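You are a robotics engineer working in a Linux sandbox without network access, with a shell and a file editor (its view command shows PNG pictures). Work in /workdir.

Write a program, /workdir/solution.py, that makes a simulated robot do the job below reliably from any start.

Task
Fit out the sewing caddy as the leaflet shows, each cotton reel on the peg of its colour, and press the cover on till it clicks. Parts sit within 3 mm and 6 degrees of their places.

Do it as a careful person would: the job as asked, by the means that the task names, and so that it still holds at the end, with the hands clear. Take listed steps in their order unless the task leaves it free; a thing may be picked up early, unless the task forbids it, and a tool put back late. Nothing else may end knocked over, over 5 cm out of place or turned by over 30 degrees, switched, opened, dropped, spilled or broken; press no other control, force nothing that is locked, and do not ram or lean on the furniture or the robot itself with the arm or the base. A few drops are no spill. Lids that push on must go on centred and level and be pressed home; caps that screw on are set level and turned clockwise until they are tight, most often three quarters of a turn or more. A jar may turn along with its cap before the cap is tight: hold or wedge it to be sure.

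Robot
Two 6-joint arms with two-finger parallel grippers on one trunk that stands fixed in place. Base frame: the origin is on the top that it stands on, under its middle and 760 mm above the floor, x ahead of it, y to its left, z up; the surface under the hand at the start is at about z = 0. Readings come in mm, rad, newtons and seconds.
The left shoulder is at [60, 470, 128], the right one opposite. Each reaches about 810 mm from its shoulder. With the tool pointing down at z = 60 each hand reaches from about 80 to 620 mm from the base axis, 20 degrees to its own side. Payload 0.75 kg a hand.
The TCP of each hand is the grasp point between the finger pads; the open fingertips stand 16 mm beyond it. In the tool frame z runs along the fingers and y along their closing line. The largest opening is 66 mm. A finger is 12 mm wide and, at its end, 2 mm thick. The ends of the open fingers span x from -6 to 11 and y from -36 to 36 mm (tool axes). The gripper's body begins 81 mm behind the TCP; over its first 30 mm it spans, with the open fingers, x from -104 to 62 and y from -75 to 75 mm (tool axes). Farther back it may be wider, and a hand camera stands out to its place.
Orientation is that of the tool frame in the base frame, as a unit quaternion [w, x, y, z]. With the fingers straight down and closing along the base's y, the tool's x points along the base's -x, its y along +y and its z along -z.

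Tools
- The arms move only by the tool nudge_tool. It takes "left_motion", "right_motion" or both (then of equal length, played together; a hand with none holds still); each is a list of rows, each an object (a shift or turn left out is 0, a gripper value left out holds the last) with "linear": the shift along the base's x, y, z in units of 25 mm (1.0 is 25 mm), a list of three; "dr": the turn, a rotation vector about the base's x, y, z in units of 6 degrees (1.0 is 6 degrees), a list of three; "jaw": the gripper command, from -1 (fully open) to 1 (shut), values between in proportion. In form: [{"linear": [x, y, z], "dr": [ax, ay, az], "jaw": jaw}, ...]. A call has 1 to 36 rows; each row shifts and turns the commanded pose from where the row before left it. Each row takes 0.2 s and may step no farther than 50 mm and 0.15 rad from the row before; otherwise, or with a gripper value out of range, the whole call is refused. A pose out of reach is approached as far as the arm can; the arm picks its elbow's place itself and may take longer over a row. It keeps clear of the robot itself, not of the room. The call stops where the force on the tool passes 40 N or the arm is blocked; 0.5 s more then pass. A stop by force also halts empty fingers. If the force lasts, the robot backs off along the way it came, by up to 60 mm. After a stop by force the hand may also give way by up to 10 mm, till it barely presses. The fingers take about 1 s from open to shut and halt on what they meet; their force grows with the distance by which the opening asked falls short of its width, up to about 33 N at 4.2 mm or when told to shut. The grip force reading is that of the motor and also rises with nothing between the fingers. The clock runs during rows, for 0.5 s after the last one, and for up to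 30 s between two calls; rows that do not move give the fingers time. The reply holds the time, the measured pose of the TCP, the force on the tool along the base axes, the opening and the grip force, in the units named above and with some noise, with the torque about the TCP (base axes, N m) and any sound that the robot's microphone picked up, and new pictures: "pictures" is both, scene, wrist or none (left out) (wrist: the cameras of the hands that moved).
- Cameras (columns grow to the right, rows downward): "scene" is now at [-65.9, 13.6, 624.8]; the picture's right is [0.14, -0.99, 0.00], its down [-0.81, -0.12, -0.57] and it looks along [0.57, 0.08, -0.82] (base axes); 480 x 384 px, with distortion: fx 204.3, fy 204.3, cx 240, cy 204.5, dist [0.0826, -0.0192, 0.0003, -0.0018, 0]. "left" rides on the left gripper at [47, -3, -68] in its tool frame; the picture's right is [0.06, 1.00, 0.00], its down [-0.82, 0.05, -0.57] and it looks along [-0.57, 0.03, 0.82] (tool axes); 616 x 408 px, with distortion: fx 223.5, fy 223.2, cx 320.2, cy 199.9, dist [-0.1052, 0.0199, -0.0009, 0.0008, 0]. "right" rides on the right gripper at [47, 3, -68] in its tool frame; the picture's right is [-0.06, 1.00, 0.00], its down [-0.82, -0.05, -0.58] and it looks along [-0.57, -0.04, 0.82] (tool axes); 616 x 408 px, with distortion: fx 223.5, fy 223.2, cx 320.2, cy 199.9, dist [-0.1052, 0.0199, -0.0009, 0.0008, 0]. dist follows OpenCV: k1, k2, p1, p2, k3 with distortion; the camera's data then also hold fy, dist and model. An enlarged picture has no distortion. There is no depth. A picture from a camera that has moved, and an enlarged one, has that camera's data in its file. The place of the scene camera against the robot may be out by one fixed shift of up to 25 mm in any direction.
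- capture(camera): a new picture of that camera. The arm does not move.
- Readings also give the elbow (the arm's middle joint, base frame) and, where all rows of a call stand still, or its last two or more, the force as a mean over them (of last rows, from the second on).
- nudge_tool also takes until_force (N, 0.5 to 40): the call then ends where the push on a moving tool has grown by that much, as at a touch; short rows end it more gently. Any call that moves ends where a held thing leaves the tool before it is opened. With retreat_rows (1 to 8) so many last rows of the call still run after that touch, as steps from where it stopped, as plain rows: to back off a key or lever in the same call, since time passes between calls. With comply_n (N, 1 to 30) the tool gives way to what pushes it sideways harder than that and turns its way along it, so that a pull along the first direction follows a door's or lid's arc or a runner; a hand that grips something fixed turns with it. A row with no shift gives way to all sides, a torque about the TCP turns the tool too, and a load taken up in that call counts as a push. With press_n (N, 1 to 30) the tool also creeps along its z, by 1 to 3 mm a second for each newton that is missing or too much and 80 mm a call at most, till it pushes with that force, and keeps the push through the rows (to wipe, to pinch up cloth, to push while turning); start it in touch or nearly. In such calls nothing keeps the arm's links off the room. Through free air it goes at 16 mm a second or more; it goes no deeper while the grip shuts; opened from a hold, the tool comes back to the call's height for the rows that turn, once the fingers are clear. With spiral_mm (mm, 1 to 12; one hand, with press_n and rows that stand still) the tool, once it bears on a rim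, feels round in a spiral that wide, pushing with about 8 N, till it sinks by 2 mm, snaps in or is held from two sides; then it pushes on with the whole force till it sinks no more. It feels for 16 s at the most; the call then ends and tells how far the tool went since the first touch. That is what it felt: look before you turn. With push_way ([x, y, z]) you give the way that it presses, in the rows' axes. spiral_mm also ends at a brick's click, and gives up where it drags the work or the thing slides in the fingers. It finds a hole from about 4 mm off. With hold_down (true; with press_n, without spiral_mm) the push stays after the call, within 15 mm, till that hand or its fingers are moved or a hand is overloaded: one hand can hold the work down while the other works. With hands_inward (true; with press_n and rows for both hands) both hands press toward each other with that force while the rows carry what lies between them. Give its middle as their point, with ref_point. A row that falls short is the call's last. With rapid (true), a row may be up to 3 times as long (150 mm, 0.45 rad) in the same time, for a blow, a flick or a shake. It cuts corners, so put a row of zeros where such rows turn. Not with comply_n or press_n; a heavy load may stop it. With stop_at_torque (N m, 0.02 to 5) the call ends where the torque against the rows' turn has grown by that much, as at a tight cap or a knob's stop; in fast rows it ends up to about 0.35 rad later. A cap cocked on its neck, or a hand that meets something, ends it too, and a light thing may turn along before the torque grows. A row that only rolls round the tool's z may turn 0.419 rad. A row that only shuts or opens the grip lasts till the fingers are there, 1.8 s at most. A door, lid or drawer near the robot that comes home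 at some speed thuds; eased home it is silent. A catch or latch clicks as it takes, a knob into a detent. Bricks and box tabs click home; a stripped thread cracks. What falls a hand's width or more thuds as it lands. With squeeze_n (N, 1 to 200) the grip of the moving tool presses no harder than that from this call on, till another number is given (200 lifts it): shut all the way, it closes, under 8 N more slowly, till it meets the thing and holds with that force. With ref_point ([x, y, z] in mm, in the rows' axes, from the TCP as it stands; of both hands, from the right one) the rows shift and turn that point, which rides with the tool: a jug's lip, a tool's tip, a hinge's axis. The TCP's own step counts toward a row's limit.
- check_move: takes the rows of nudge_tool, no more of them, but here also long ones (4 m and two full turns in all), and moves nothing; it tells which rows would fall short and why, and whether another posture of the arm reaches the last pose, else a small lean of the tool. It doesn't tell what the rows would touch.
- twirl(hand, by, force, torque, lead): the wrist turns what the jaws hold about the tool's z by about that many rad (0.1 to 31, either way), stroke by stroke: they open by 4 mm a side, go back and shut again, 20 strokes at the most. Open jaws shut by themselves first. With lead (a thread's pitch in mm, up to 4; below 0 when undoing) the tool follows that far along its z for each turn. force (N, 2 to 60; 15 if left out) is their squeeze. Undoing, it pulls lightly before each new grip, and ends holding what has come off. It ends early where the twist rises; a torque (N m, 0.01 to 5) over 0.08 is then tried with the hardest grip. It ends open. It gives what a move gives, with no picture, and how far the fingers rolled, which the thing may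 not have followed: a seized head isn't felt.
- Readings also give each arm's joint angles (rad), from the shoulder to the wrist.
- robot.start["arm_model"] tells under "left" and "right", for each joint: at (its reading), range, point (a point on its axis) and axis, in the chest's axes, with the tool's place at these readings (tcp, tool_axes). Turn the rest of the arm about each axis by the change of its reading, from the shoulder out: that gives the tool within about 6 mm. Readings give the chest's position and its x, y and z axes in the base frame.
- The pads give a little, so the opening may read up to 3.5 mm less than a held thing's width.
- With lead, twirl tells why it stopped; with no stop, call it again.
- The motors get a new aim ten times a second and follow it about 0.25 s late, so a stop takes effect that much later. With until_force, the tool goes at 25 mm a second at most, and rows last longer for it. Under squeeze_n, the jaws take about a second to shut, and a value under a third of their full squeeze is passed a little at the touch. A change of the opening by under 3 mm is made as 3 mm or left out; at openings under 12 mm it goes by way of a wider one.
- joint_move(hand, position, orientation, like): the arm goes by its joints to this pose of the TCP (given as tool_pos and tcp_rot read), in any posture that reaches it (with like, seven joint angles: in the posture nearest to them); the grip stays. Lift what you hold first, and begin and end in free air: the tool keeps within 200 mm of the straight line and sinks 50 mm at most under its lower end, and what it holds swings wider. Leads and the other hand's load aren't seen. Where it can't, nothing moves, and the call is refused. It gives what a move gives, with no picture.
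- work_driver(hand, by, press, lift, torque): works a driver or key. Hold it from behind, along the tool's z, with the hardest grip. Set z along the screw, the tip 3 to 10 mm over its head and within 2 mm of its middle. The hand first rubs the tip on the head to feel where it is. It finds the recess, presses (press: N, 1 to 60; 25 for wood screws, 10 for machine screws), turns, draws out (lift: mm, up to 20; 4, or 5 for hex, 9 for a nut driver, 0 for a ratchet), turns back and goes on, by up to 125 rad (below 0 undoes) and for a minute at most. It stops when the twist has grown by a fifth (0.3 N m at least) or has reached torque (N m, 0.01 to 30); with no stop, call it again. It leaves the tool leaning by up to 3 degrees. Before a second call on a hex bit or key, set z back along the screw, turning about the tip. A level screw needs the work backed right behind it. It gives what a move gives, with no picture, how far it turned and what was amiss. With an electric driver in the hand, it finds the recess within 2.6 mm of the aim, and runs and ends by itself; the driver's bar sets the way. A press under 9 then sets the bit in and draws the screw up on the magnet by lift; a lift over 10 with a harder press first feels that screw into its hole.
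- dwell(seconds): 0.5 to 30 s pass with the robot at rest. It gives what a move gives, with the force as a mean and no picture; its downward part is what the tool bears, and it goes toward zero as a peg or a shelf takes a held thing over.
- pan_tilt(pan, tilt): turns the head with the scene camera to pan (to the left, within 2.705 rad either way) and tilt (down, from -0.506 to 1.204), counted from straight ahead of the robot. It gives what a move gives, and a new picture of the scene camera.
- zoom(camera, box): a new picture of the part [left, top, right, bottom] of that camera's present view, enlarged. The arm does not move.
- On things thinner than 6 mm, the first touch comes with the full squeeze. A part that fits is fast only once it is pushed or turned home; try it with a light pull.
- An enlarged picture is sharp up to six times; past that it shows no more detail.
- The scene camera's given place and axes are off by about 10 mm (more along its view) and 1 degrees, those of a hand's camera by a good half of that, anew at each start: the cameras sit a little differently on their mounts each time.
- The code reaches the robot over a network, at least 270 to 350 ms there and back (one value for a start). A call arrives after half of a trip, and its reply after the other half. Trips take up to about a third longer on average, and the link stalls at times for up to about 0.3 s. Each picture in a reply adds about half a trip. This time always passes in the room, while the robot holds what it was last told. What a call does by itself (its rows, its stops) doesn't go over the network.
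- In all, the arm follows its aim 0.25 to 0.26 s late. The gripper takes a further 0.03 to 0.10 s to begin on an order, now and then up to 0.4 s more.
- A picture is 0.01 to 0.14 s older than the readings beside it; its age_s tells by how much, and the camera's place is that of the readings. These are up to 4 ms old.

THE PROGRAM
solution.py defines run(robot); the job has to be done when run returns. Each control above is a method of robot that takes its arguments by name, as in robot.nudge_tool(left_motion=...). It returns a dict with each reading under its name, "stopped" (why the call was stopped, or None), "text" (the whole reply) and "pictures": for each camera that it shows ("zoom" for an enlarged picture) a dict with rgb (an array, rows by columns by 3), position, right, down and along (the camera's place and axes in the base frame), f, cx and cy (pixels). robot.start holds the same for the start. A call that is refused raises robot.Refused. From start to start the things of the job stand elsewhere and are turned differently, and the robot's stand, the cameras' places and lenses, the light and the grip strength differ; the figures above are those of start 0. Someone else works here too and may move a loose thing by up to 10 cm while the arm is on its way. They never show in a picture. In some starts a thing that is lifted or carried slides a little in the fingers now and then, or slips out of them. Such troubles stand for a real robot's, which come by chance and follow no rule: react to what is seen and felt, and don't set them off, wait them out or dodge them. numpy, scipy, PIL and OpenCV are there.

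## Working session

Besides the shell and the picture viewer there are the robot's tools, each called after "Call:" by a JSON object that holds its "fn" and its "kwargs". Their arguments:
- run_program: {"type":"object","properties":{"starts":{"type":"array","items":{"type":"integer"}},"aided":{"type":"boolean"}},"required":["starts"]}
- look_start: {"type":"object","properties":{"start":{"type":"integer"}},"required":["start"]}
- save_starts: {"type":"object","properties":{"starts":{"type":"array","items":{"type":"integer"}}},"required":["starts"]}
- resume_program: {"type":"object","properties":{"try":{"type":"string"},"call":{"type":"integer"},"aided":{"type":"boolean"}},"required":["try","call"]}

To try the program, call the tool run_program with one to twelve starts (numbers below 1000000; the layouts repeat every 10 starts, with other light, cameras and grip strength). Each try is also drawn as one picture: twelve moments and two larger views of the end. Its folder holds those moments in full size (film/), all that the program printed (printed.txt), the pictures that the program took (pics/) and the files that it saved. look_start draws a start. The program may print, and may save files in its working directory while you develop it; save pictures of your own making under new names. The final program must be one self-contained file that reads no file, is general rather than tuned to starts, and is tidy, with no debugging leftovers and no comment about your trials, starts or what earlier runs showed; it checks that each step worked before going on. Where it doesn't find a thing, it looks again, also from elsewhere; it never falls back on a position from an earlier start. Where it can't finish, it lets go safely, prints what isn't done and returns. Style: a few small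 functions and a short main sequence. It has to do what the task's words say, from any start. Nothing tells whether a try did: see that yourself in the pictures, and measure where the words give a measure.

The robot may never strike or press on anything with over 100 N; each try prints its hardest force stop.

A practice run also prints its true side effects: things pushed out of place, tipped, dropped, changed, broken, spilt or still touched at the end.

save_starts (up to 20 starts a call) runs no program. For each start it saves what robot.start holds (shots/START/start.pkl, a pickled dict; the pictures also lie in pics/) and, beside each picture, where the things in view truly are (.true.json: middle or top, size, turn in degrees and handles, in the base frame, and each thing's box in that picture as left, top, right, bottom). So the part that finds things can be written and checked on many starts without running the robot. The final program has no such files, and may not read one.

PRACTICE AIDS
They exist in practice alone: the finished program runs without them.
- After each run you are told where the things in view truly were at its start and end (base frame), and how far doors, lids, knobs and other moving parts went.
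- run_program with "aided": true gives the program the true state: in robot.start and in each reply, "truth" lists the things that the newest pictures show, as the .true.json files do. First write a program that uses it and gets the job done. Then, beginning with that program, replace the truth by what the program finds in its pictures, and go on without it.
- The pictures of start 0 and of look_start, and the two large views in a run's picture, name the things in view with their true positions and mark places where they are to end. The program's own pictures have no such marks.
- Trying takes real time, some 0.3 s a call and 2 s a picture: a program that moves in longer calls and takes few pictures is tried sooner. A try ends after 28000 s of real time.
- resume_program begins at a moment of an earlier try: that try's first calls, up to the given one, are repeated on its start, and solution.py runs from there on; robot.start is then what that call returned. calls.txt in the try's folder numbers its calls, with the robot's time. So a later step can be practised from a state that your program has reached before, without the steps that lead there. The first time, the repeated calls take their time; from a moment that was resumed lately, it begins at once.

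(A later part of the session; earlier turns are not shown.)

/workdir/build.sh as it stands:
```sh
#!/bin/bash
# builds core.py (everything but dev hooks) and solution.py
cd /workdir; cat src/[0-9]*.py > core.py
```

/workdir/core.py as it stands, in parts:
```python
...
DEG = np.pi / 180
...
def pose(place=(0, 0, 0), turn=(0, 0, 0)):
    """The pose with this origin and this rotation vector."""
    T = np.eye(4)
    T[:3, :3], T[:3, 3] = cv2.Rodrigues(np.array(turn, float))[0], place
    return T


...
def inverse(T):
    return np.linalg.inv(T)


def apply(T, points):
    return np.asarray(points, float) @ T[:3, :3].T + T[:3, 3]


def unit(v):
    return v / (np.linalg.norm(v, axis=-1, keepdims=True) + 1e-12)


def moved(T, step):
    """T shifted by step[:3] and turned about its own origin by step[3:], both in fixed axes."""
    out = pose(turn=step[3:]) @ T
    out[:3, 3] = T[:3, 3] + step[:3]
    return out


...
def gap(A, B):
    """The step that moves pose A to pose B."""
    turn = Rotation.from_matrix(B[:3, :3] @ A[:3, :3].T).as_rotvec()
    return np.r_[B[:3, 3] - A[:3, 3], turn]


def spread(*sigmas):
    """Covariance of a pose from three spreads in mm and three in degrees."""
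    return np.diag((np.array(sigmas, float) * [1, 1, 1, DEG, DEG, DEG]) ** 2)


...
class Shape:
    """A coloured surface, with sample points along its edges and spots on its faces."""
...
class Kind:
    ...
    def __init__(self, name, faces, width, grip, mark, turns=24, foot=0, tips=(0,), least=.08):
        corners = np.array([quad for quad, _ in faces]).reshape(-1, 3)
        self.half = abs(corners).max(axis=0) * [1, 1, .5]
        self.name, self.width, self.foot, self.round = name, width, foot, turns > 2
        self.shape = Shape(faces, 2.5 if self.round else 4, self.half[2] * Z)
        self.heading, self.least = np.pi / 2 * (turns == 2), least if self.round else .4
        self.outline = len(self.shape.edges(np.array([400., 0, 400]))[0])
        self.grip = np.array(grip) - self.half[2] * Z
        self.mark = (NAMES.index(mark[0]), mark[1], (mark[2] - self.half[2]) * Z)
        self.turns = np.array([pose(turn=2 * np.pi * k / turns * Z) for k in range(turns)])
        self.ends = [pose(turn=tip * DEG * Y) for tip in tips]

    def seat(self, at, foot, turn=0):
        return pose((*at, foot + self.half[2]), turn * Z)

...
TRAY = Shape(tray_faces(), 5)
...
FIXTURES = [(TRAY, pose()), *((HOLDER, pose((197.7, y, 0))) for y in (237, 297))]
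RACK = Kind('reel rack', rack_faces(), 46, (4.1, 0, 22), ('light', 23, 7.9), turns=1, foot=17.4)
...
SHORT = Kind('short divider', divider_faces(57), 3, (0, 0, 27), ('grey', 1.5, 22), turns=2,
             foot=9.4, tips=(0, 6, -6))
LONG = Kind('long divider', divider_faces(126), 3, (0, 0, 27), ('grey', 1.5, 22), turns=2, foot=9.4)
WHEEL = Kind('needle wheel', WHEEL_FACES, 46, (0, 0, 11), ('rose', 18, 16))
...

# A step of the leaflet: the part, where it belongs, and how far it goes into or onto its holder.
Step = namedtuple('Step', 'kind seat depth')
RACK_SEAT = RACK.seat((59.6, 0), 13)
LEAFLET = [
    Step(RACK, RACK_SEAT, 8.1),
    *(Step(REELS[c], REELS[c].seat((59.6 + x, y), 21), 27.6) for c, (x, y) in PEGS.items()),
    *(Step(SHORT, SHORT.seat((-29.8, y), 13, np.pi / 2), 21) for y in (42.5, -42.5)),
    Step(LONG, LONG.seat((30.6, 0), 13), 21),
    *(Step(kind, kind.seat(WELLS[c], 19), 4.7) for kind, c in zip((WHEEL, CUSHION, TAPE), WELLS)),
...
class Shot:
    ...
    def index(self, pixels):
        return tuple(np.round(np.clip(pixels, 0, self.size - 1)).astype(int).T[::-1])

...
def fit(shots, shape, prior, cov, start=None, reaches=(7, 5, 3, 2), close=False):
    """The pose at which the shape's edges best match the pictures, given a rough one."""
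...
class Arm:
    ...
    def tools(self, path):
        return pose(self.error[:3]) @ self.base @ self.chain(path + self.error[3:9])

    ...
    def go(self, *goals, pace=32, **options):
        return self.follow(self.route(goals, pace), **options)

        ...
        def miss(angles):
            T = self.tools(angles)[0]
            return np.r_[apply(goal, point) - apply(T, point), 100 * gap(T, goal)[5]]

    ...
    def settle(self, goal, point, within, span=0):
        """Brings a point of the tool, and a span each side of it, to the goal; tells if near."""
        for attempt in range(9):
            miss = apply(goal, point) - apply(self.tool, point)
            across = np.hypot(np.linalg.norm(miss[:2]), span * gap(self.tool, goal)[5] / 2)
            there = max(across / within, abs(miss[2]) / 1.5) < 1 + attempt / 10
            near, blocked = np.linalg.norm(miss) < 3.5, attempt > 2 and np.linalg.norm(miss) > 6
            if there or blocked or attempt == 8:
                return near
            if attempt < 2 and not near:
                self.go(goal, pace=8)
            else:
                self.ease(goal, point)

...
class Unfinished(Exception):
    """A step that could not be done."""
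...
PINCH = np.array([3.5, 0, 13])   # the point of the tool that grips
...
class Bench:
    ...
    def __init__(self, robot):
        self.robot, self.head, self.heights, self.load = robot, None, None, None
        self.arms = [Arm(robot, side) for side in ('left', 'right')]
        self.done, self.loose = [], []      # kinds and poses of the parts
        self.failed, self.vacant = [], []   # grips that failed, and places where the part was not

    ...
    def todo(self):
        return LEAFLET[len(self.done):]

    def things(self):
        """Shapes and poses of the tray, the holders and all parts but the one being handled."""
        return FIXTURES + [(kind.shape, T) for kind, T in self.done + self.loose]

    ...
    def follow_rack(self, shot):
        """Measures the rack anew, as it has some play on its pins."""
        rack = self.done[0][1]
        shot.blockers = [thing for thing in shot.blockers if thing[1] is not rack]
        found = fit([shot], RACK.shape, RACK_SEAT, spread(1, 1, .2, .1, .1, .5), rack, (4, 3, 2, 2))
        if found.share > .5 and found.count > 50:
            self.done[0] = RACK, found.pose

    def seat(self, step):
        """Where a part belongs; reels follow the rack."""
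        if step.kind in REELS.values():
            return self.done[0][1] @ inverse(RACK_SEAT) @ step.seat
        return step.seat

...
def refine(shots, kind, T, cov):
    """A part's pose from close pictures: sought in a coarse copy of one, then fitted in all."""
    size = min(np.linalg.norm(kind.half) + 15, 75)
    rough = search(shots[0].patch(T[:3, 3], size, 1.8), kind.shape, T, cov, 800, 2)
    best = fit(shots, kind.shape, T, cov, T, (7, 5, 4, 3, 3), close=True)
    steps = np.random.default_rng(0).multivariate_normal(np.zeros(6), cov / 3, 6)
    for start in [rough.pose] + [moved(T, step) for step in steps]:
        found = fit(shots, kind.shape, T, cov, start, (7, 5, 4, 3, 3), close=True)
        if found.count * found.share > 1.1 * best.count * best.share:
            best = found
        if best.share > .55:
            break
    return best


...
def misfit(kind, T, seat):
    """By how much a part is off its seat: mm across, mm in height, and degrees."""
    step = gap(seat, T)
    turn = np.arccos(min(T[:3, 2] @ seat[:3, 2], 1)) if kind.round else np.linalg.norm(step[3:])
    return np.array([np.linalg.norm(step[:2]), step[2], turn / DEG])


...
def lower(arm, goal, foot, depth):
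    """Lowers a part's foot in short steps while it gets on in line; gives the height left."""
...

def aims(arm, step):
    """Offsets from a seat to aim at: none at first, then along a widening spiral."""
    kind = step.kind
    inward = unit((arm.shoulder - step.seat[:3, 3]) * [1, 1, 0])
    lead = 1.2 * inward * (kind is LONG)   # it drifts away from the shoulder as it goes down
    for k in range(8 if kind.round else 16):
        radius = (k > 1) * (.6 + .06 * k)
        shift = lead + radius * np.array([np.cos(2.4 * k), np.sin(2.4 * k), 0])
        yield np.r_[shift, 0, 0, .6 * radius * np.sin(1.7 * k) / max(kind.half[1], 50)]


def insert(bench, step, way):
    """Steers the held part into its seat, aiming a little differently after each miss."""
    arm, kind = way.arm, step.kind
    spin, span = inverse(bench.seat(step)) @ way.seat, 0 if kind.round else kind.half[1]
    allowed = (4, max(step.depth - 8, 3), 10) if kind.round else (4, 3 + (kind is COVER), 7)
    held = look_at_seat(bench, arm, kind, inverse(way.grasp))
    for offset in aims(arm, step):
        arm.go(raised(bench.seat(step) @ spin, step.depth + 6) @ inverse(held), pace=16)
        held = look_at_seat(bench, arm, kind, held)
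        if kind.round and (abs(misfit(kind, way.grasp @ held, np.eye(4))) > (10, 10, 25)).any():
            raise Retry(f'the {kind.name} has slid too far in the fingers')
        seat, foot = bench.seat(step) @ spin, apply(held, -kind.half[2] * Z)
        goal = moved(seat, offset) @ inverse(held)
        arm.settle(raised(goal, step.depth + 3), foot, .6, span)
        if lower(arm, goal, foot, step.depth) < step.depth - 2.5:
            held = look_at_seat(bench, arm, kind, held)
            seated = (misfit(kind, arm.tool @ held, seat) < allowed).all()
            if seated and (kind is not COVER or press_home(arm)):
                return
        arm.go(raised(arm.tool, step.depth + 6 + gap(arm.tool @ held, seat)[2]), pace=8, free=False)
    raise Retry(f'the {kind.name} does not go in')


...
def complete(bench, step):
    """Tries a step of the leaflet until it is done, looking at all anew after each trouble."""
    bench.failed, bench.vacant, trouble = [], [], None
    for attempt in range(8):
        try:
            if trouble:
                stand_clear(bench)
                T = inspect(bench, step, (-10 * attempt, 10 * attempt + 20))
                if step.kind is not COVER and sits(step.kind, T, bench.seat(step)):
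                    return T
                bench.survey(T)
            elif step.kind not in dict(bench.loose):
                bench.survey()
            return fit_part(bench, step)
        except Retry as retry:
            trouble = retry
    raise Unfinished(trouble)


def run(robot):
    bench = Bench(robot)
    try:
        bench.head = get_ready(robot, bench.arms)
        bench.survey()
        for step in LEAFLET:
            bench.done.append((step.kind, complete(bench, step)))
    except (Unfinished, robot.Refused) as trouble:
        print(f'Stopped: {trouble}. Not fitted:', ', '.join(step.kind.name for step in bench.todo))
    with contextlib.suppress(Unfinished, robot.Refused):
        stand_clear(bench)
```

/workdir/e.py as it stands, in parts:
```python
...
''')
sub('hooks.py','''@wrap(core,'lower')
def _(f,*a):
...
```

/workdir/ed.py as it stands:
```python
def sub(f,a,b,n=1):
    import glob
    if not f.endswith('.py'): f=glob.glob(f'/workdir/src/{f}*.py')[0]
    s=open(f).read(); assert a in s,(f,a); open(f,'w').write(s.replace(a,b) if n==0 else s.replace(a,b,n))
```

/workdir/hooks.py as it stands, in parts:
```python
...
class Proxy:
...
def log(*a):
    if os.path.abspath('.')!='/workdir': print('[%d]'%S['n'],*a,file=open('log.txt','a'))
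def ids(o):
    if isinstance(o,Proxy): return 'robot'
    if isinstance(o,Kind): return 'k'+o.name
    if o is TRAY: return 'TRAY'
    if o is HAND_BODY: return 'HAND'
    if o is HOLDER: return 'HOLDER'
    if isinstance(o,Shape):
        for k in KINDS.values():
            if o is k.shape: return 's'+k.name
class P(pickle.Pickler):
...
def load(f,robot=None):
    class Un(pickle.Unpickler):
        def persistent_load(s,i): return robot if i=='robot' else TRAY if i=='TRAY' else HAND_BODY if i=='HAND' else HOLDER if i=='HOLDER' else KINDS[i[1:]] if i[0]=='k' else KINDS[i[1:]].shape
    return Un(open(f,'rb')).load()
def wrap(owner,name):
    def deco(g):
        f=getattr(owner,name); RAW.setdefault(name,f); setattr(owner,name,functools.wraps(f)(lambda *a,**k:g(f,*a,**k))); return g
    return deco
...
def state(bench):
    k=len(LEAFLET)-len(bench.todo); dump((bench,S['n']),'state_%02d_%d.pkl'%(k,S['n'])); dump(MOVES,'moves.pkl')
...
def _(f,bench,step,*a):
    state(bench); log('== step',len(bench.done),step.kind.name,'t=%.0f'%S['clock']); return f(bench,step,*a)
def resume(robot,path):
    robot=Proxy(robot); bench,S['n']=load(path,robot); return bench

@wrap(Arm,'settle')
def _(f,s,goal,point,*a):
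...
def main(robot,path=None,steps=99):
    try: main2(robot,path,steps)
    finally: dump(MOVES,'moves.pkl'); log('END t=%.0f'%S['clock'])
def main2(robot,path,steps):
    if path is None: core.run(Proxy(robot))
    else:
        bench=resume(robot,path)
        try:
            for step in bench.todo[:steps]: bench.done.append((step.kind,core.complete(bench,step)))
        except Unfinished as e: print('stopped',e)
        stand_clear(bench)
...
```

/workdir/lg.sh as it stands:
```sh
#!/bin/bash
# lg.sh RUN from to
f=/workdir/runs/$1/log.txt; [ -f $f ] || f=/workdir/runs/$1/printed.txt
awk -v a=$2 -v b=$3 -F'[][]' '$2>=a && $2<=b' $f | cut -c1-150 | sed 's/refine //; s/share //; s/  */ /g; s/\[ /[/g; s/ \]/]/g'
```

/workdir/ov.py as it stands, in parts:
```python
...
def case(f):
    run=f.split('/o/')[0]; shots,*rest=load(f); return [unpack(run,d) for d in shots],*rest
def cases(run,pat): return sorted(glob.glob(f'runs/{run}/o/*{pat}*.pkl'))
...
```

View /workdir/v/a.png

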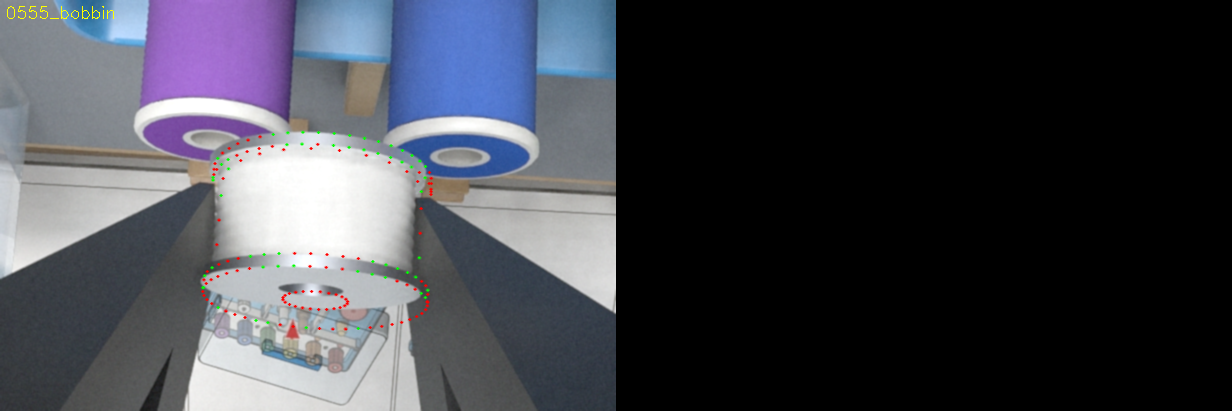

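```bash
cd /workdir; export OMP_NUM_THREADS=1 OPENBLAS_NUM_THREADS=1; python - <<'E'
from ed import sub
sub('20','''# A step of the leaflet: the part, where it belongs, and how far it goes into or onto its holder.
Step = namedtuple('Step', 'kind seat depth')
RACK_SEAT = RACK.seat((59.6, 0), 13)
LEAFLET = [
    Step(RACK, RACK_SEAT, 8.1),
''','''
class Step:
    """A step of the leaflet: a part, where it belongs, and how far it goes into its holder."""

    def __init__(self, kind, seat, depth):
        self.kind, self.seat, self.depth = kind, seat, depth


RACK_STEP = Step(RACK, RACK.seat((59.6, 0), 13), 8.1)
SHORT_STEPS = [Step(SHORT, SHORT.seat((-30, y), 13, np.pi / 2), 21) for y in (42.5, -42.5)]
LEAFLET = [
    RACK_STEP,
''')
sub('20',"    *(Step(SHORT, SHORT.seat((-29.8, y), 13, np.pi / 2), 21) for y in (42.5, -42.5)),\n","    *SHORT_STEPS,\n")
sub('60','''        self.done, self.loose = [], []      # kinds and poses of the parts
''','''        self.done, self.loose = {}, []      # poses by step, and kinds and poses of loose parts
''')
sub('60',"return LEAFLET[len(self.done):]","return [step for step in LEAFLET if step not in self.done]")
sub('60',"        return FIXTURES + [(kind.shape, T) for kind, T in self.done + self.loose]","""        fitted = [(step.kind.shape, T) for step, T in self.done.items()]
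        return FIXTURES + fitted + [(kind.shape, T) for kind, T in self.loose]""")
sub('60','''        rack = self.done[0][1]
        shot.blockers = [thing for thing in shot.blockers if thing[1] is not rack]
        found = fit([shot], RACK.shape, RACK_SEAT, spread(1, 1, .2, .1, .1, .5), rack, (4, 3, 2, 2))
        if found.share > .5 and found.count > 50:
            self.done[0] = RACK, found.pose
''','''        rack, cov = self.done[RACK_STEP], spread(1, 1, .2, .1, .1, .5)
        shot.blockers = [thing for thing in shot.blockers if thing[1] is not rack]
        found = fit([shot], RACK.shape, RACK_STEP.seat, cov, rack, (4, 3, 2, 2))
        if found.share > .5 and found.count > 50:
            self.done[RACK_STEP] = found.pose
''')
sub('60',"return self.done[0][1] @ inverse(RACK_SEAT) @ step.seat","return self.done[RACK_STEP] @ inverse(RACK_STEP.seat) @ step.seat")
sub('60',"cov / 3, 6)","cov / 3, 16)")
sub('70','''    """By how much a part is off its seat: mm across, mm in height, and degrees."""
    step = gap(seat, T)
    turn = np.arccos(min(T[:3, 2] @ seat[:3, 2], 1)) if kind.round else np.linalg.norm(step[3:])
    return np.array([np.linalg.norm(step[:2]), step[2], turn / DEG])
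''','''    """By how much a part is off its seat: mm across at either end, mm in height, and degrees."""
    step, ends = gap(seat, T), np.array([Y, -Y]) * kind.span
    across = np.linalg.norm((apply(T, ends) - apply(seat, ends))[:, :2], axis=1).max()
    turn = np.arccos(min(T[:3, 2] @ seat[:3, 2], 1)) if kind.round else np.linalg.norm(step[3:])
    return np.array([across, step[2], turn / DEG])
''')
sub('20','''        self.shape = Shape(faces, 2.5 if self.round else 4, self.half[2] * Z)
''','''        self.span = 0 if self.round else self.half[1]
        self.shape = Shape(faces, 2.5 if self.round else 4, self.half[2] * Z)
''')
sub('70','''def aims(arm, step):
    """Offsets from a seat to aim at: none at first, then along a widening spiral."""
    kind = step.kind
    inward = unit((arm.shoulder - step.seat[:3, 3]) * [1, 1, 0])
    lead = 1.2 * inward * (kind is LONG)   # it drifts away from the shoulder as it goes down
''','''def aims(arm, kind):
    """Offsets from a seat to aim at: none at first, then along a widening spiral."""
    lead = np.sign(arm.root[1]) * Y * (kind is LONG)   # it drifts away from the arm going down
''')
sub('70',"max(kind.half[1], 50)]","max(kind.span, 50)]")
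sub('70','''    arm, kind = way.arm, step.kind
    spin, span = inverse(bench.seat(step)) @ way.seat, 0 if kind.round else kind.half[1]
''','''    arm, kind, spin = way.arm, step.kind, inverse(bench.seat(step)) @ way.seat
''')
sub('70',"aims(arm, step):","aims(arm, kind):")
sub('70',"foot, .6, span)","foot, .6, kind.span)")
sub('70','''        if lower(arm, goal, foot, step.depth) < step.depth - 2.5:
''','''        if lower(arm, goal, foot, step.depth) < step.depth - 2.5:
            if kind is SHORT:   # up to the wall, out of the long divider's way
                arm.go(pose(-3 * X) @ arm.tool, free=False)
''')
sub('40',"near, blocked = np.linalg.norm(miss) < 3.5, attempt > 2 and np.linalg.norm(miss) > 6","near, blocked = np.linalg.norm(miss) < 3.5, attempt > 2 and miss[2] < -5")
sub('90','''    """Tries a step of the leaflet until it is done, looking at all anew after each trouble."""
    bench.failed, bench.vacant, trouble = [], [], None
    for attempt in range(8):
        try:
            if trouble:
''','''    """Tries a step of the leaflet until it is done, looking at all anew after each trouble.

    A step that has been done before is looked over, and done again if its part has shifted.
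    """
    bench.failed, bench.vacant = [], []
    done_before = bench.done.pop(step, None) is not None
    for attempt in range(8):
        try:
            if attempt or done_before:
''')
sub('90','''            bench.done.append((step.kind, complete(bench, step)))
''','''            bench.done[step] = complete(bench, step)
            for touched in SHORT_STEPS * (step.kind is LONG):
                bench.done[touched] = complete(bench, touched)
''')
# dev hooks
sub('hooks.py',"    if o is TRAY: return 'TRAY'\n","    if isinstance(o,Step): return 'p%d'%LEAFLET.index(o)\n    if o is TRAY: return 'TRAY'\n")
sub('hooks.py',"HOLDER if i=='HOLDER' else","HOLDER if i=='HOLDER' else LEAFLET[int(i[1:])] if i[0]=='p' else")
sub('hooks.py',"state(bench); log('== step',len(bench.done),","state(bench); log('== step',LEAFLET.index(step),")
sub('hooks.py',"robot=Proxy(robot); bench,S['n']=load(path,robot); return bench","""robot=Proxy(robot); bench,S['n']=load(path,robot)
    if isinstance(bench.done,list): bench.done={s:T for s,(_,T) in zip(LEAFLET,bench.done)}
    return bench""")
sub('hooks.py',"            for step in bench.todo[:steps]: bench.done.append((step.kind,core.complete(bench,step)))","            for step in bench.todo[:steps] if isinstance(steps,int) else [LEAFLET[k] for k in steps]: bench.done[step]=core.complete(bench,step)")
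E
./build.sh; awk 'length>100' core.py; grep -n "RACK_SEAT\|done\[0\]" core.py; python ov.py 037_start66 0555; cat > solution.py <<'E'
import sys; sys.path.insert(0,'/workdir')
import hooks
def run(robot): hooks.main(robot,'/workdir/runs/037_start68/state_10_400.pkl',(7,8))
E
ls runs/037_start68/state_10*
```

```text
0555_bobbin.pkl [0. 0. 0. 0. 0. 0.] 0.40 131
runs/037_start68/state_10_400.pkl
```

Call:
{"fn": "resume_program", "kwargs": {"try": "037_start68", "call": 400}}

```text
start 68: the program ran to its end; ended at 740 s after 88 calls; force stops 0; side effects: none; picture: runs/038_start68/film.png
truly, at the start (base frame, mm): reel rack middle [458.0, 15.0, 35.0], turned -90.0 degrees; red cotton reel middle [442.0, 192.0, 29.0], turned -90.0 degrees; orange cotton reel middle [574.0, 199.0, 20.0], turned 134.0 degrees; yellow cotton reel middle [375.0, 192.0, 29.0], turned -90.0 degrees; green cotton reel middle [460.0, 300.0, 29.0], turned -17.0 degrees; blue cotton reel middle [69.0, 219.0, 20.0], turned 10.0 degrees; purple cotton reel middle [458.0, 241.0, 29.0], turned -38.0 degrees; long divider middle [510.0, 15.0, 27.0], turned -90.0 degrees; short divider middle [540.0, 90.0, 27.0], turned -90.0 degrees; short divider middle [540.0, -60.0, 27.0], turned -90.0 degrees; needle wheel middle [265.0, 328.0, 18.0], turned 3.0 degrees; tape measure middle [245.0, 192.0, 18.0], turned -90.0 degrees; pin cushion middle [380.0, 268.0, 25.0], turned -58.0 degrees; brass thimble middle [195.0, 186.0, 11.0], turned 154.0 degrees; white bobbin middle [408.0, 386.0, 6.0], turned -168.0 degrees; white bobbin middle [260.0, 240.0, 15.0], turned -79.0 degrees
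truly, at the end (base frame, mm): reel rack middle [372.0, 16.0, 31.0], turned -89.0 degrees; red cotton reel middle [376.0, 116.0, 41.0], turned -134.0 degrees; orange cotton reel middle [376.0, 76.0, 41.0], turned 90.0 degrees; yellow cotton reel middle [377.0, 36.0, 41.0], turned -75.0 degrees; green cotton reel middle [377.0, -4.0, 41.0], turned 0.0 degrees; blue cotton reel middle [377.0, -44.0, 41.0], turned 10.0 degrees; purple cotton reel middle [378.0, -84.0, 41.0], turned -54.0 degrees; long divider middle [343.0, 16.0, 31.0], turned -90.0 degrees; short divider middle [284.0, 57.0, 31.0], turned 0.0 degrees; short divider middle [282.0, -27.0, 31.0], turned -180.0 degrees; needle wheel middle [265.0, 328.0, 18.0], turned 3.0 degrees; tape measure middle [245.0, 192.0, 18.0], turned -90.0 degrees; pin cushion middle [380.0, 268.0, 25.0], turned -58.0 degrees; brass thimble middle [195.0, 186.0, 11.0], turned 154.0 degrees; white bobbin middle [408.0, 386.0, 6.0], turned -168.0 degrees; white bobbin middle [260.0, 240.0, 15.0], turned -79.0 degrees
```

```bash
cd /workdir; export OMP_NUM_THREADS=1 OPENBLAS_NUM_THREADS=1; ./lg.sh 038_start68 400 500 | cut -c1-200; cat > t62.py <<'E'
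from ov import *
f=cases('037_start66','0555')[0]; shots,kind,T,cov,R0=case(f)
print(np.sqrt(np.diag(cov))/U)
rng=np.random.default_rng(1)
for c,name in ((cov/3,'/3'),(cov/12,'/12'),(cov/30,'/30')):
    out=[]
    for s in rng.multivariate_normal(np.zeros(6),c,24):
        r=fit(shots,kind.shape,T,cov,moved(T,s),(7,5,4,3,3),close=True); out.append((round(r.share,2),tuple((gap(T,r.pose)/U).round(1).tolist())))
    print(name,sorted(out)[-4:])
E
python t62.py
```

```text
[407] short divider [-0.6 -4. 3.9 -2. 2.6 5.9] 0.71 n 96 at [-30.6 38.5 34.4] axis [2.5 2.1] agree 0.30 confirm<inspect
[410] short divider [-0.1 -5.7 2. -1. 1.4 7.] 0.74 n 100 at [-30.1 36.8 32.5] axis [1.4 1.1] agree 0.35 confirm<inspect
[446] survey missing [] found [('cover', 68, -257, 50, 0), ('tape measure', -66, 177, 16, 0), ('needle wheel', -47, 313, 18, 0), ('needle case', 158
[446] == step 7 short divider t=644
[446] plan l-0.1 7/4>-0/5 at [-30.1 36.8 32.5] tilt 2
[448] short divider [1.4 -1.4 -1.5 0.8 -0.4 0.9] 0.97 n 65 at [-28.7 35.4 31.] axis [1. 0.3] agree 0.96 sight<approach
[449] plan l-0.2 8/9>-0/10 at [-28.7 35.4 31.] tilt 1
[451] short divider [-0.8 -0.2 -0. 0.4 -0.2 0.1] 0.98 n 63 at [-29.6 35.2 31.] axis [0.8 -0.] agree 0.97 confirm<pick
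[452] settled in 0 [-0.2 -0.1 0.1] yaw 0.1 
[453] grip 0.0 -> 2.1 F20 moved [0. -0.1 0.1]
[458] short divider [0.4 -0.1 -0.1 0.3 -0.4 0.3] 0.95 n 159 at [-29.6 42.4 101.9] axis [-0.3 -0.5] agree 0.85 in_hand<look_at_seat
[462] short divider [0.1 -0. -0.1 -0.1 0. -0.] 0.98 n 162 at [-31.5 42.8 58.3] axis [-0.1 0.1] agree 0.80 in_hand<look_at_seat
[467] settled in 5 [-0.8 0.4 0.4] yaw 0.1 
[468] entered [-0.9 0.8 13.7] F [-1.2 1.2 -1.]
[470] lowered in 3 left 0.2
[474] short divider [0. 0.1 0.2 0.3 0. -0.1] 0.98 n 147 at [-27.8 41.9 31.] axis [-0.8 0.3] agree 0.62 in_hand<look_at_seat
[475] grip 8.0 -> 8.1 F0 moved [-0. -0.5 0.1]
[477] short divider [1.6 -0.7 0.6 0.2 1.2 0.1] 0.97 n 62 at [-28.4 41.8 31.1] axis [1.2 -0.2] agree 0.97 confirm<fit_part
[484] short divider [-0.1 -0.9 1.7 1.1 -0.6 -0.4] 0.72 n 98 at [-30.1 -43.4 32.2] axis [-0.6 -1.1] agree 0.67 confirm<inspect
[488] END t=740
[ 5.   0.7  5.   2.5 15.   2.6]
/3 [(0.39, (4.6, -0.1, -1.5, -1.4, -4.5, 0.8)), (0.75, (-1.2, -0.2, -1.1, 0.2, 0.3, -0.6)), (0.78, (-1.3, -0.2, -1.1, 0.2, 0.3, -2.0)), (0.78, (-1.2, -0.2, -1.1, 0.2, 0.3, -2.1))]
/12 [(0.75, (-1.2, -0.2, -1.1, 0.2, 0.3, -0.5)), (0.75, (-1.2, -0.1, -1.1, 0.2, 0.3, -0.4)), (0.75, (-1.2, -0.1, -1.1, 0.2, 0.3, -0.2)), (0.78, (-1.3, -0.2, -1.1, 0.2, 0.3, -2.1))]
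/30 [(0.45, (0.6, -0.1, -1.0, -0.3, 3.3, -0.6)), (0.76, (-1.2, -0.1, -1.1, 0.2, 0.3, 0.0)), (0.78, (-1.3, -0.2, -1.1, 0.2, 0.3, -1.9)), (0.78, (-1.2, -0.2, -1.1, 0.2, 0.3, -1.9))]
```

```bash
cd /workdir; export OMP_NUM_THREADS=1 OPENBLAS_NUM_THREADS=1; cat > t63.py <<'E'
from hooks import *
import glob
run='runs/'+sys.argv[1]; a,b=map(int,sys.argv[2:4])
M=load(run+'/moves.pkl'); bench,_=load(sorted(glob.glob(run+'/state_*'))[-1])
for m in M:
    if a<=m['n']<=b:
        arm=[x for x in bench.arms if x.side==m['side']][0]; P=lambda q:(arm.tools(np.atleast_2d(q))[0]@pose(PINCH))[:3,3]
        print(m['n'],len(m['path'])-1,'from',P(m['q0']),'want',P(m['path'][-1])-P(m['q0']),'got',P(m['q'])-P(m['q0']),'dq want',1e3*(m['path'][-1]-m['q0']),'got',1e3*(m['q']-m['q0']),'F',np.array(m['force']))
E
python t63.py 038_start68 462 476; python t63.py 037_start68 281 290;  python t63.py 037_start67 310 322
```

```text
463 1 from [-32.   42.8  68.1] want [ 1.5 -0.3 -3.8] got [ 0.5 -1.1 -1.6] dq want [-2.9  8.7 -0.6  0.  -6.2 -0.3] got [ 0.   5.3 -2.8 -0.1 -3.   1. ] F [-1.2  2.  -0.5]
464 2 from [-31.6  41.7  66.5] want [ 0.9  0.7 -2.2] got [ 1.  -0.1 -0.1] dq want [ 0.   5.   0.  -5.9  0.   3.3] got [ 0.4 -0.6  2.1 -5.8 -5.   7.2] F [ 1.1 -0.5  1.1]
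465 2 from [-30.6  41.6  66.4] want [-0.1  0.8 -2. ] got [-1.1  1.9 -2.1] dq want [ 0.   4.4  0.  -1.1  2.6 -2.8] got [ 0.1  4.2 -0.3  1.6  9.2 -2.9] F [ 0.   0.5 -0.2]
466 1 from [-31.7  43.4  64.3] want [ 1.  -1.   0.2] got [ 0.2 -0.6  0.3] dq want [ 0.   0.   0.  -2.9 -6.1  0.3] got [-0.6 -0.9  0.5  1.6 -3.4 -1. ] F [-0.4  2.5 -0.5]
467 1 from [-31.5  42.9  64.6] want [ 0.8 -0.4  0.1] got [ 0.1 -0.1  0.1] dq want [ 0.   0.   0.  -3.1 -3.2  0.3] got [-0.1  0.3 -0.8  0.1  0.5 -0.2] F [-1.3  3.7 -0.1]
468 2 from [-31.4  42.8  64.7] want [ -0.7   1.6 -12.3] got [  0.1   0.  -10.7] dq want [ 0.  26.4  0.   0.   0.   0. ] got [ 1.1 23.6 -0.5 -3.6 -6.4  2.9] F [-1.2  1.2 -1. ]
469 2 from [-31.3  42.8  54. ] want [  0.8  -0.3 -10. ] got [  1.8  -1.2 -10.3] dq want [ -3.8   2.5  32.3   1.7 -54.3   3.5] got [ -5.5   6.6  26.6   2.8 -53.   -0. ] F [-0.6 -0.2 -1.1]
470 1 from [-29.5  41.6  43.8] want [-1.1  0.9 -7.4] got [ 0.8 -0.2 -3.2] dq want [  1.7   6.6  16.3  -3.2 -22.2   7.7] got [  1.8   0.3  12.5 -10.1 -21.1  11.1] F [-2.3  5.3  2. ]
471 1 from [-28.7  41.5  40.5] want [-3.  0. -0.] got [-0.1  0.2  0.2] dq want [ 6.1 -3.7  6.2 -0.7 -1.4  6.7] got [ 1.6 -2.8  4.4 -4.4 -4.3  8.2] F [ 1.1 -0.2  1.6]
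476 3 from [-28.6  41.5  40.7] want [ 0. -0. 43.] got [ 1.5  0.2 40.3] dq want [  0.  -52.1 -69.8  10.7 119.9 -24.4] got [ -1.7 -48.9 -65.1   6.6 110.3 -25.1] F [ 1.  -2.8 -1. ]
281 2 from [-27.5  42.9  67.6] want [-1.7 -0.2 -2.9] got [-1.  -0.3 -1.5] dq want [ 0.   4.8  0.   9.6 -1.4 -1.2] got [ 0.3  3.8 -2.3  6.2  1.8 -3. ] F [-0.3  1.3 -0.8]
282 1 from [-28.5  42.6  66. ] want [-0.7  0.1 -0.3] got [-1.  -0.2 -0.1] dq want [0.  0.  0.  3.9 0.7 0.1] got [ 0.6  0.  -0.9  4.8  1.3 -2.3] F [-0.4 -1.  -0.3]
283 2 from [-29.5  42.4  65.9] want [ -0.6   1.8 -13.2] got [ -0.4   0.6 -13.4] dq want [ 0.  28.7  0.   0.   0.   0. ] got [-0.5 28.2  1.7 -0.2 -8.7 -2.7] F [-0.8 -0.2 -2.5]
284 2 from [-29.9  43.   52.5] want [  0.5  -0.4 -10. ] got [  1.9  -0.5 -10.5] dq want [  5.    8.7  29.4 -32.2 -45.1  51.4] got [  2.3  10.1  29.3 -34.1 -48.9  45.8] F [ 0.8 -2.  -0.6]
285 1 from [-28.   42.5  42.1] want [-1.4  0.1 -5.4] got [ 0.4 -0.9 -1.2] dq want [  2.7   8.    6.9  -3.5 -10.3  15.3] got [-0.3  1.5  2.8 -3.8 -9.4  7. ] F [ 1.  -2.9  5.1]
290 3 from [-28.1  41.4  40.5] want [-0.  -0.  42.9] got [ 0.3 -0.3 41.7] dq want [  0.  -61.4 -60.6  36.  107.4 -68.1] got [ -0.6 -60.7 -57.2  34.3 100.6 -69.6] F [ 0.8 -2.8 -0.8]
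313 2 from [-30.8 -42.8  67. ] want [-0.6  0.2 -3.2] got [ 0.1  0.5 -2.3] dq want [ 0.   5.8  0.  -3.3 -2.9 -4.6] got [ 1.6  4.5 -0.9 -3.2 -4.  -4.2] F [-0.9 -0.3 -0.7]
314 1 from [-30.6 -42.3  64.7] want [-0.7 -0.3 -0.5] got [-0.1 -0.2 -0.1] dq want [ 0.   0.   0.  -4.5  0.8  3.7] got [-0.1 -0.5  1.2  0.2 -0.4 -0.7] F [-0.5  3.7 -1.1]
315 2 from [-30.7 -42.5  64.6] want [ -0.4  -1.8 -12.8] got [  1.1  -0.6 -11.1] dq want [ 0.  26.4  0.   0.   0.   0. ] got [ 1.  24.4 -0.2  7.3 -5.2 -0.2] F [1.4 3.4 0.6]
316 2 from [-29.6 -43.1  53.5] want [ -1.8   0.6 -10. ] got [-0.3  0.3 -9.8] dq want [ -2.3   8.   23.   10.6 -35.  -38. ] got [ -0.6   8.4  23.5  15.8 -35.7 -36.9] F [ 0.4 -0.1  0. ]
317 2 from [-29.9 -42.9  43.7] want [-1.5  0.3 -7.9] got [-0.1  0.9 -4.5] dq want [ -1.7  12.    7.2   2.4 -14.7 -16.1] got [ -1.1   8.4   3.3   7.2 -10.3 -14.9] F [-0.3 -1.1  3.8]
322 3 from [-30.3 -40.9  38.9] want [-0.  -0.  45.5] got [-0.7 -1.8 43.1] dq want [  0.  -66.  -56.1 -41.6  94.5  87.8] got [ -0.6 -66.6 -46.7 -40.2  91.1  85.4] F [ 0.5  1.3 -1.8]
```

```bash
cd /workdir; export OMP_NUM_THREADS=1 OPENBLAS_NUM_THREADS=1; python - <<'E'
from ed import sub
sub('70','''        if lower(arm, goal, foot, step.depth) < step.depth - 2.5:
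            if kind is SHORT:   # up to the wall, out of the long divider's way
                arm.go(pose(-3 * X) @ arm.tool, free=False)
''','''        if kind is SHORT:   # it is to slide down the wall, out of the long divider's way
            goal = pose(-2.5 * X) @ goal
        if lower(arm, goal, foot, step.depth) < step.depth - 2.5:
''')
E
./build.sh; awk 'length>100' core.py; cat > solution.py <<'E'
import sys; sys.path.insert(0,'/workdir')
import hooks, core
from hooks import *
@wrap(core,'complete')
def _(f,bench,step):
    if step.kind is WHEEL: raise Unfinished('enough')
    return f(bench,step)
def run(robot): hooks.main(robot)
E
```

```text
(no output)
```

Call:
{"fn": "run_program", "kwargs": {"starts": [67,68,53,56,58,72]}}

```text
start 67: the program ran to its end; ended at 655 s after 389 calls; force stops 0; side effects: none; picture: runs/039_start67/film.png
truly, at the start (base frame, mm): reel rack middle [458.0, 15.0, 35.0], turned -90.0 degrees; red cotton reel middle [442.0, 192.0, 29.0], turned -90.0 degrees; orange cotton reel middle [508.0, 174.0, 29.0], turned -41.0 degrees; yellow cotton reel middle [375.0, 192.0, 29.0], turned -90.0 degrees; green cotton reel middle [586.0, 302.0, 12.0], turned -90.0 degrees; blue cotton reel middle [406.0, 388.0, 20.0], turned 49.0 degrees; purple cotton reel middle [457.0, 273.0, 29.0], turned 123.0 degrees; long divider middle [510.0, 15.0, 27.0], turned -90.0 degrees; short divider middle [540.0, 90.0, 27.0], turned -90.0 degrees; short divider middle [540.0, -60.0, 27.0], turned -90.0 degrees; needle wheel middle [158.0, 182.0, 9.0], turned 3.0 degrees; tape measure middle [245.0, 192.0, 18.0], turned -90.0 degrees; pin cushion middle [375.0, 252.0, 25.0], turned -90.0 degrees; brass thimble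 middle [245.0, 252.0, 20.0], turned -90.0 degrees; white bobbin middle [231.0, 347.0, 11.0], turned 51.0 degrees; white bobbin middle [310.0, 252.0, 15.0], turned -90.0 degrees
truly, at the end (base frame, mm): reel rack middle [372.0, 16.0, 31.0], turned -89.0 degrees; red cotton reel middle [375.0, 115.0, 41.0], turned -134.0 degrees; orange cotton reel middle [376.0, 76.0, 41.0], turned -70.0 degrees; yellow cotton reel middle [376.0, 36.0, 41.0], turned -72.0 degrees; green cotton reel middle [376.0, -5.0, 41.0], turned 33.0 degrees; blue cotton reel middle [377.0, -44.0, 41.0], turned -10.0 degrees; purple cotton reel middle [377.0, -85.0, 41.0], turned 108.0 degrees; long divider middle [342.0, 16.0, 31.0], turned -90.0 degrees; short divider middle [281.0, -27.0, 31.0], turned 0.0 degrees; short divider middle [281.0, 58.0, 31.0], turned 180.0 degrees; needle wheel middle [158.0, 182.0, 9.0], turned 3.0 degrees; tape measure middle [245.0, 192.0, 18.0], turned -90.0 degrees; pin cushion middle [375.0, 252.0, 25.0], turned -90.0 degrees; brass thimble middle [245.0, 252.0, 20.0], turned -90.0 degrees; white bobbin middle [231.0, 347.0, 11.0], turned 51.0 degrees; white bobbin middle [310.0, 252.0, 15.0], turned -90.0 degrees
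Stopped: enough. Not fitted: needle wheel, pin cushion, tape measure, chalk pencil, needle case, thimble, bobbin, bobbin, bobbin, cover

start 68: the program ran to its end; ended at 596 s after 367 calls; force stops 0; side effects: none; picture: runs/039_start68/film.png
truly, at the start (base frame, mm): reel rack middle [458.0, 15.0, 35.0], turned -90.0 degrees; red cotton reel middle [442.0, 192.0, 29.0], turned -90.0 degrees; orange cotton reel middle [574.0, 199.0, 20.0], turned 134.0 degrees; yellow cotton reel middle [375.0, 192.0, 29.0], turned -90.0 degrees; green cotton reel middle [460.0, 300.0, 29.0], turned -17.0 degrees; blue cotton reel middle [69.0, 219.0, 20.0], turned 10.0 degrees; purple cotton reel middle [458.0, 241.0, 29.0], turned -38.0 degrees; long divider middle [510.0, 15.0, 27.0], turned -90.0 degrees; short divider middle [540.0, 90.0, 27.0], turned -90.0 degrees; short divider middle [540.0, -60.0, 27.0], turned -90.0 degrees; needle wheel middle [265.0, 328.0, 18.0], turned 3.0 degrees; tape measure middle [245.0, 192.0, 18.0], turned -90.0 degrees; pin cushion middle [380.0, 268.0, 25.0], turned -58.0 degrees; brass thimble middle [195.0, 186.0, 11.0], turned 154.0 degrees; white bobbin middle [408.0, 386.0, 6.0], turned -168.0 degrees; white bobbin middle [260.0, 240.0, 15.0], turned -79.0 degrees
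truly, at the end (base frame, mm): reel rack middle [372.0, 16.0, 31.0], turned -90.0 degrees; red cotton reel middle [376.0, 115.0, 41.0], turned -135.0 degrees; orange cotton reel middle [377.0, 76.0, 41.0], turned 105.0 degrees; yellow cotton reel middle [377.0, 35.0, 41.0], turned -90.0 degrees; green cotton reel middle [377.0, -4.0, 41.0], turned -16.0 degrees; blue cotton reel middle [377.0, -44.0, 41.0], turned 8.0 degrees; purple cotton reel middle [377.0, -84.0, 41.0], turned -53.0 degrees; long divider middle [342.0, 16.0, 31.0], turned -90.0 degrees; short divider middle [282.0, -28.0, 31.0], turned 0.0 degrees; short divider middle [282.0, 58.0, 31.0], turned 180.0 degrees; needle wheel middle [265.0, 328.0, 18.0], turned 3.0 degrees; tape measure middle [245.0, 192.0, 18.0], turned -90.0 degrees; pin cushion middle [380.0, 268.0, 25.0], turned -58.0 degrees; brass thimble middle [195.0, 186.0, 11.0], turned 154.0 degrees; white bobbin middle [408.0, 386.0, 6.0], turned -168.0 degrees; white bobbin middle [260.0, 240.0, 15.0], turned -79.0 degrees
Stopped: enough. Not fitted: needle wheel, pin cushion, tape measure, chalk pencil, needle case, thimble, bobbin, bobbin, bobbin, cover

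start 53: the program ran to its end; ended at 690 s after 432 calls; force stops 0; side effects: none; picture: runs/039_start53/film.png
truly, at the start (base frame, mm): reel rack middle [408.0, 15.0, 35.0], turned -90.0 degrees; red cotton reel middle [392.0, 192.0, 29.0], turned -90.0 degrees; orange cotton reel middle [539.0, 234.0, 12.0], turned 97.0 degrees; yellow cotton reel middle [325.0, 192.0, 29.0], turned -90.0 degrees; green cotton reel middle [421.0, 318.0, 29.0], turned 86.0 degrees; blue cotton reel middle [193.0, 421.0, 20.0], turned 156.0 degrees; purple cotton reel middle [392.0, 252.0, 29.0], turned -90.0 degrees; long divider middle [460.0, 15.0, 27.0], turned -90.0 degrees; short divider middle [490.0, 90.0, 27.0], turned -90.0 degrees; short divider middle [490.0, -60.0, 27.0], turned -90.0 degrees; needle wheel middle [77.0, 181.0, 9.0], turned -176.0 degrees; tape measure middle [195.0, 192.0, 18.0], turned -90.0 degrees; pin cushion middle [325.0, 252.0, 25.0], turned -90.0 degrees; brass thimble middle [226.0, 241.0, 20.0], turned 109.0 degrees; white bobbin middle [333.0, 428.0, 6.0], turned 124.0 degrees; white bobbin middle [152.0, 249.0, 10.0], turned 84.0 degrees
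truly, at the end (base frame, mm): reel rack middle [322.0, 15.0, 31.0], turned -90.0 degrees; red cotton reel middle [326.0, 114.0, 41.0], turned -167.0 degrees; orange cotton reel middle [326.0, 74.0, 41.0], turned -24.0 degrees; yellow cotton reel middle [327.0, 34.0, 41.0], turned -118.0 degrees; green cotton reel middle [327.0, -6.0, 41.0], turned 102.0 degrees; blue cotton reel middle [327.0, -46.0, 41.0], turned -159.0 degrees; purple cotton reel middle [327.0, -86.0, 41.0], turned -135.0 degrees; long divider middle [292.0, 14.0, 31.0], turned -90.0 degrees; short divider middle [232.0, 57.0, 31.0], turned 0.0 degrees; short divider middle [232.0, -27.0, 31.0], turned -180.0 degrees; needle wheel middle [77.0, 181.0, 9.0], turned -176.0 degrees; tape measure middle [195.0, 192.0, 18.0], turned -90.0 degrees; pin cushion middle [325.0, 252.0, 25.0], turned -90.0 degrees; brass thimble middle [226.0, 241.0, 20.0], turned 109.0 degrees; white bobbin middle [333.0, 428.0, 6.0], turned 124.0 degrees; white bobbin middle [151.0, 249.0, 10.0], turned 84.0 degrees
Stopped: enough. Not fitted: needle wheel, pin cushion, tape measure, chalk pencil, needle case, thimble, bobbin, bobbin, bobbin, cover

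start 56: the program ran to its end; ended at 593 s after 347 calls; force stops 0; side effects: none; picture: runs/039_start56/film.png
truly, at the start (base frame, mm): reel rack middle [458.0, 15.0, 35.0], turned -90.0 degrees; red cotton reel middle [442.0, 192.0, 29.0], turned -90.0 degrees; orange cotton reel middle [510.0, 192.0, 29.0], turned -90.0 degrees; yellow cotton reel middle [375.0, 192.0, 29.0], turned -90.0 degrees; green cotton reel middle [473.0, 361.0, 12.0], turned 0.0 degrees; blue cotton reel middle [237.0, 426.0, 20.0], turned 80.0 degrees; purple cotton reel middle [476.0, 263.0, 29.0], turned 82.0 degrees; long divider middle [510.0, 15.0, 27.0], turned -90.0 degrees; short divider middle [540.0, 90.0, 27.0], turned -90.0 degrees; short divider middle [540.0, -60.0, 27.0], turned -90.0 degrees; needle wheel middle [400.0, 420.0, 9.0], turned -55.0 degrees; tape measure middle [245.0, 192.0, 18.0], turned -90.0 degrees; pin cushion middle [375.0, 252.0, 25.0], turned -90.0 degrees; brass thimble middle [245.0, 252.0, 20.0], turned -90.0 degrees; white bobbin middle [81.0, 207.0, 6.0], turned 64.0 degrees; white bobbin middle [304.0, 239.0, 15.0], turned 119.0 degrees
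truly, at the end (base frame, mm): reel rack middle [372.0, 15.0, 31.0], turned -90.0 degrees; red cotton reel middle [376.0, 115.0, 41.0], turned -135.0 degrees; orange cotton reel middle [376.0, 75.0, 41.0], turned -104.0 degrees; yellow cotton reel middle [376.0, 35.0, 41.0], turned -90.0 degrees; green cotton reel middle [376.0, -5.0, 41.0], turned -147.0 degrees; blue cotton reel middle [376.0, -45.0, 41.0], turned 124.0 degrees; purple cotton reel middle [375.0, -85.0, 41.0], turned 81.0 degrees; long divider middle [342.0, 15.0, 31.0], turned -90.0 degrees; short divider middle [282.0, -28.0, 31.0], turned 0.0 degrees; short divider middle [282.0, 59.0, 31.0], turned -180.0 degrees; needle wheel middle [400.0, 420.0, 9.0], turned -55.0 degrees; tape measure middle [245.0, 192.0, 18.0], turned -90.0 degrees; pin cushion middle [375.0, 252.0, 25.0], turned -90.0 degrees; brass thimble middle [245.0, 252.0, 20.0], turned -90.0 degrees; white bobbin middle [81.0, 207.0, 6.0], turned 64.0 degrees; white bobbin middle [304.0, 239.0, 15.0], turned 119.0 degrees
Stopped: enough. Not fitted: needle wheel, pin cushion, tape measure, chalk pencil, needle case, thimble, bobbin, bobbin, bobbin, cover

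start 58: the program ran to its end; ended at 606 s after 359 calls; force stops 0; side effects: none; picture: runs/039_start58/film.png
truly, at the start (base frame, mm): reel rack middle [458.0, 15.0, 35.0], turned -90.0 degrees; red cotton reel middle [442.0, 192.0, 29.0], turned -90.0 degrees; orange cotton reel middle [574.0, 199.0, 20.0], turned 134.0 degrees; yellow cotton reel middle [375.0, 192.0, 29.0], turned -90.0 degrees; green cotton reel middle [460.0, 300.0, 29.0], turned -17.0 degrees; blue cotton reel middle [69.0, 219.0, 20.0], turned 10.0 degrees; purple cotton reel middle [458.0, 241.0, 29.0], turned -38.0 degrees; long divider middle [510.0, 15.0, 27.0], turned -90.0 degrees; short divider middle [540.0, 90.0, 27.0], turned -90.0 degrees; short divider middle [540.0, -60.0, 27.0], turned -90.0 degrees; needle wheel middle [265.0, 328.0, 18.0], turned 3.0 degrees; tape measure middle [245.0, 192.0, 18.0], turned -90.0 degrees; pin cushion middle [380.0, 268.0, 25.0], turned -58.0 degrees; brass thimble middle [195.0, 186.0, 11.0], turned 154.0 degrees; white bobbin middle [408.0, 386.0, 6.0], turned -168.0 degrees; white bobbin middle [260.0, 240.0, 15.0], turned -79.0 degrees
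truly, at the end (base frame, mm): reel rack middle [371.0, 15.0, 31.0], turned -90.0 degrees; red cotton reel middle [375.0, 114.0, 41.0], turned -135.0 degrees; orange cotton reel middle [375.0, 74.0, 41.0], turned 101.0 degrees; yellow cotton reel middle [375.0, 34.0, 41.0], turned -90.0 degrees; green cotton reel middle [375.0, -6.0, 41.0], turned -17.0 degrees; blue cotton reel middle [375.0, -46.0, 41.0], turned 9.0 degrees; purple cotton reel middle [376.0, -86.0, 41.0], turned -53.0 degrees; long divider middle [341.0, 16.0, 31.0], turned -90.0 degrees; short divider middle [281.0, -27.0, 31.0], turned 0.0 degrees; short divider middle [281.0, 58.0, 31.0], turned 180.0 degrees; needle wheel middle [265.0, 328.0, 18.0], turned 3.0 degrees; tape measure middle [245.0, 192.0, 18.0], turned -90.0 degrees; pin cushion middle [380.0, 268.0, 25.0], turned -58.0 degrees; brass thimble middle [195.0, 186.0, 11.0], turned 154.0 degrees; white bobbin middle [408.0, 386.0, 6.0], turned -168.0 degrees; white bobbin middle [260.0, 240.0, 15.0], turned -79.0 degrees
Stopped: enough. Not fitted: needle wheel, pin cushion, tape measure, chalk pencil, needle case, thimble, bobbin, bobbin, bobbin, cover

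start 72: the program ran to its end; ended at 556 s after 357 calls; force stops 0; side effects: none; picture: runs/039_start72/film.png
truly, at the start (base frame, mm): reel rack middle [408.0, 65.0, 35.0], turned -90.0 degrees; red cotton reel middle [392.0, 242.0, 29.0], turned -90.0 degrees; orange cotton reel middle [491.0, 266.0, 29.0], turned 14.0 degrees; yellow cotton reel middle [325.0, 242.0, 29.0], turned -90.0 degrees; green cotton reel middle [416.0, 419.0, 12.0], turned -176.0 degrees; blue cotton reel middle [348.0, 365.0, 29.0], turned 33.0 degrees; purple cotton reel middle [377.0, 319.0, 29.0], turned 66.0 degrees; long divider middle [460.0, 65.0, 27.0], turned -90.0 degrees; short divider middle [490.0, 140.0, 27.0], turned -90.0 degrees; short divider middle [490.0, -10.0, 27.0], turned -90.0 degrees; needle wheel middle [58.0, 222.0, 9.0], turned 55.0 degrees; tape measure middle [195.0, 242.0, 18.0], turned -90.0 degrees; pin cushion middle [325.0, 302.0, 25.0], turned -90.0 degrees; brass thimble middle [195.0, 302.0, 20.0], turned -90.0 degrees; white bobbin middle [206.0, 455.0, 6.0], turned -126.0 degrees; white bobbin middle [256.0, 293.0, 15.0], turned -80.0 degrees
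truly, at the end (base frame, mm): reel rack middle [322.0, 66.0, 31.0], turned -91.0 degrees; red cotton reel middle [327.0, 165.0, 41.0], turned -135.0 degrees; orange cotton reel middle [326.0, 125.0, 41.0], turned -17.0 degrees; yellow cotton reel middle [326.0, 85.0, 41.0], turned -76.0 degrees; green cotton reel middle [326.0, 45.0, 41.0], turned 33.0 degrees; blue cotton reel middle [325.0, 5.0, 41.0], turned -26.0 degrees; purple cotton reel middle [324.0, -34.0, 41.0], turned 67.0 degrees; long divider middle [293.0, 64.0, 31.0], turned 90.0 degrees; short divider middle [232.0, 22.0, 31.0], turned 0.0 degrees; short divider middle [232.0, 107.0, 31.0], turned 0.0 degrees; needle wheel middle [58.0, 222.0, 9.0], turned 55.0 degrees; tape measure middle [195.0, 242.0, 18.0], turned -90.0 degrees; pin cushion middle [325.0, 302.0, 25.0], turned -90.0 degrees; brass thimble middle [195.0, 302.0, 20.0], turned -90.0 degrees; white bobbin middle [206.0, 455.0, 6.0], turned -126.0 degrees; white bobbin middle [256.0, 293.0, 15.0], turned -80.0 degrees
Stopped: enough. Not fitted: needle wheel, pin cushion, tape measure, chalk pencil, needle case, thimble, bobbin, bobbin, bobbin, cover
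```

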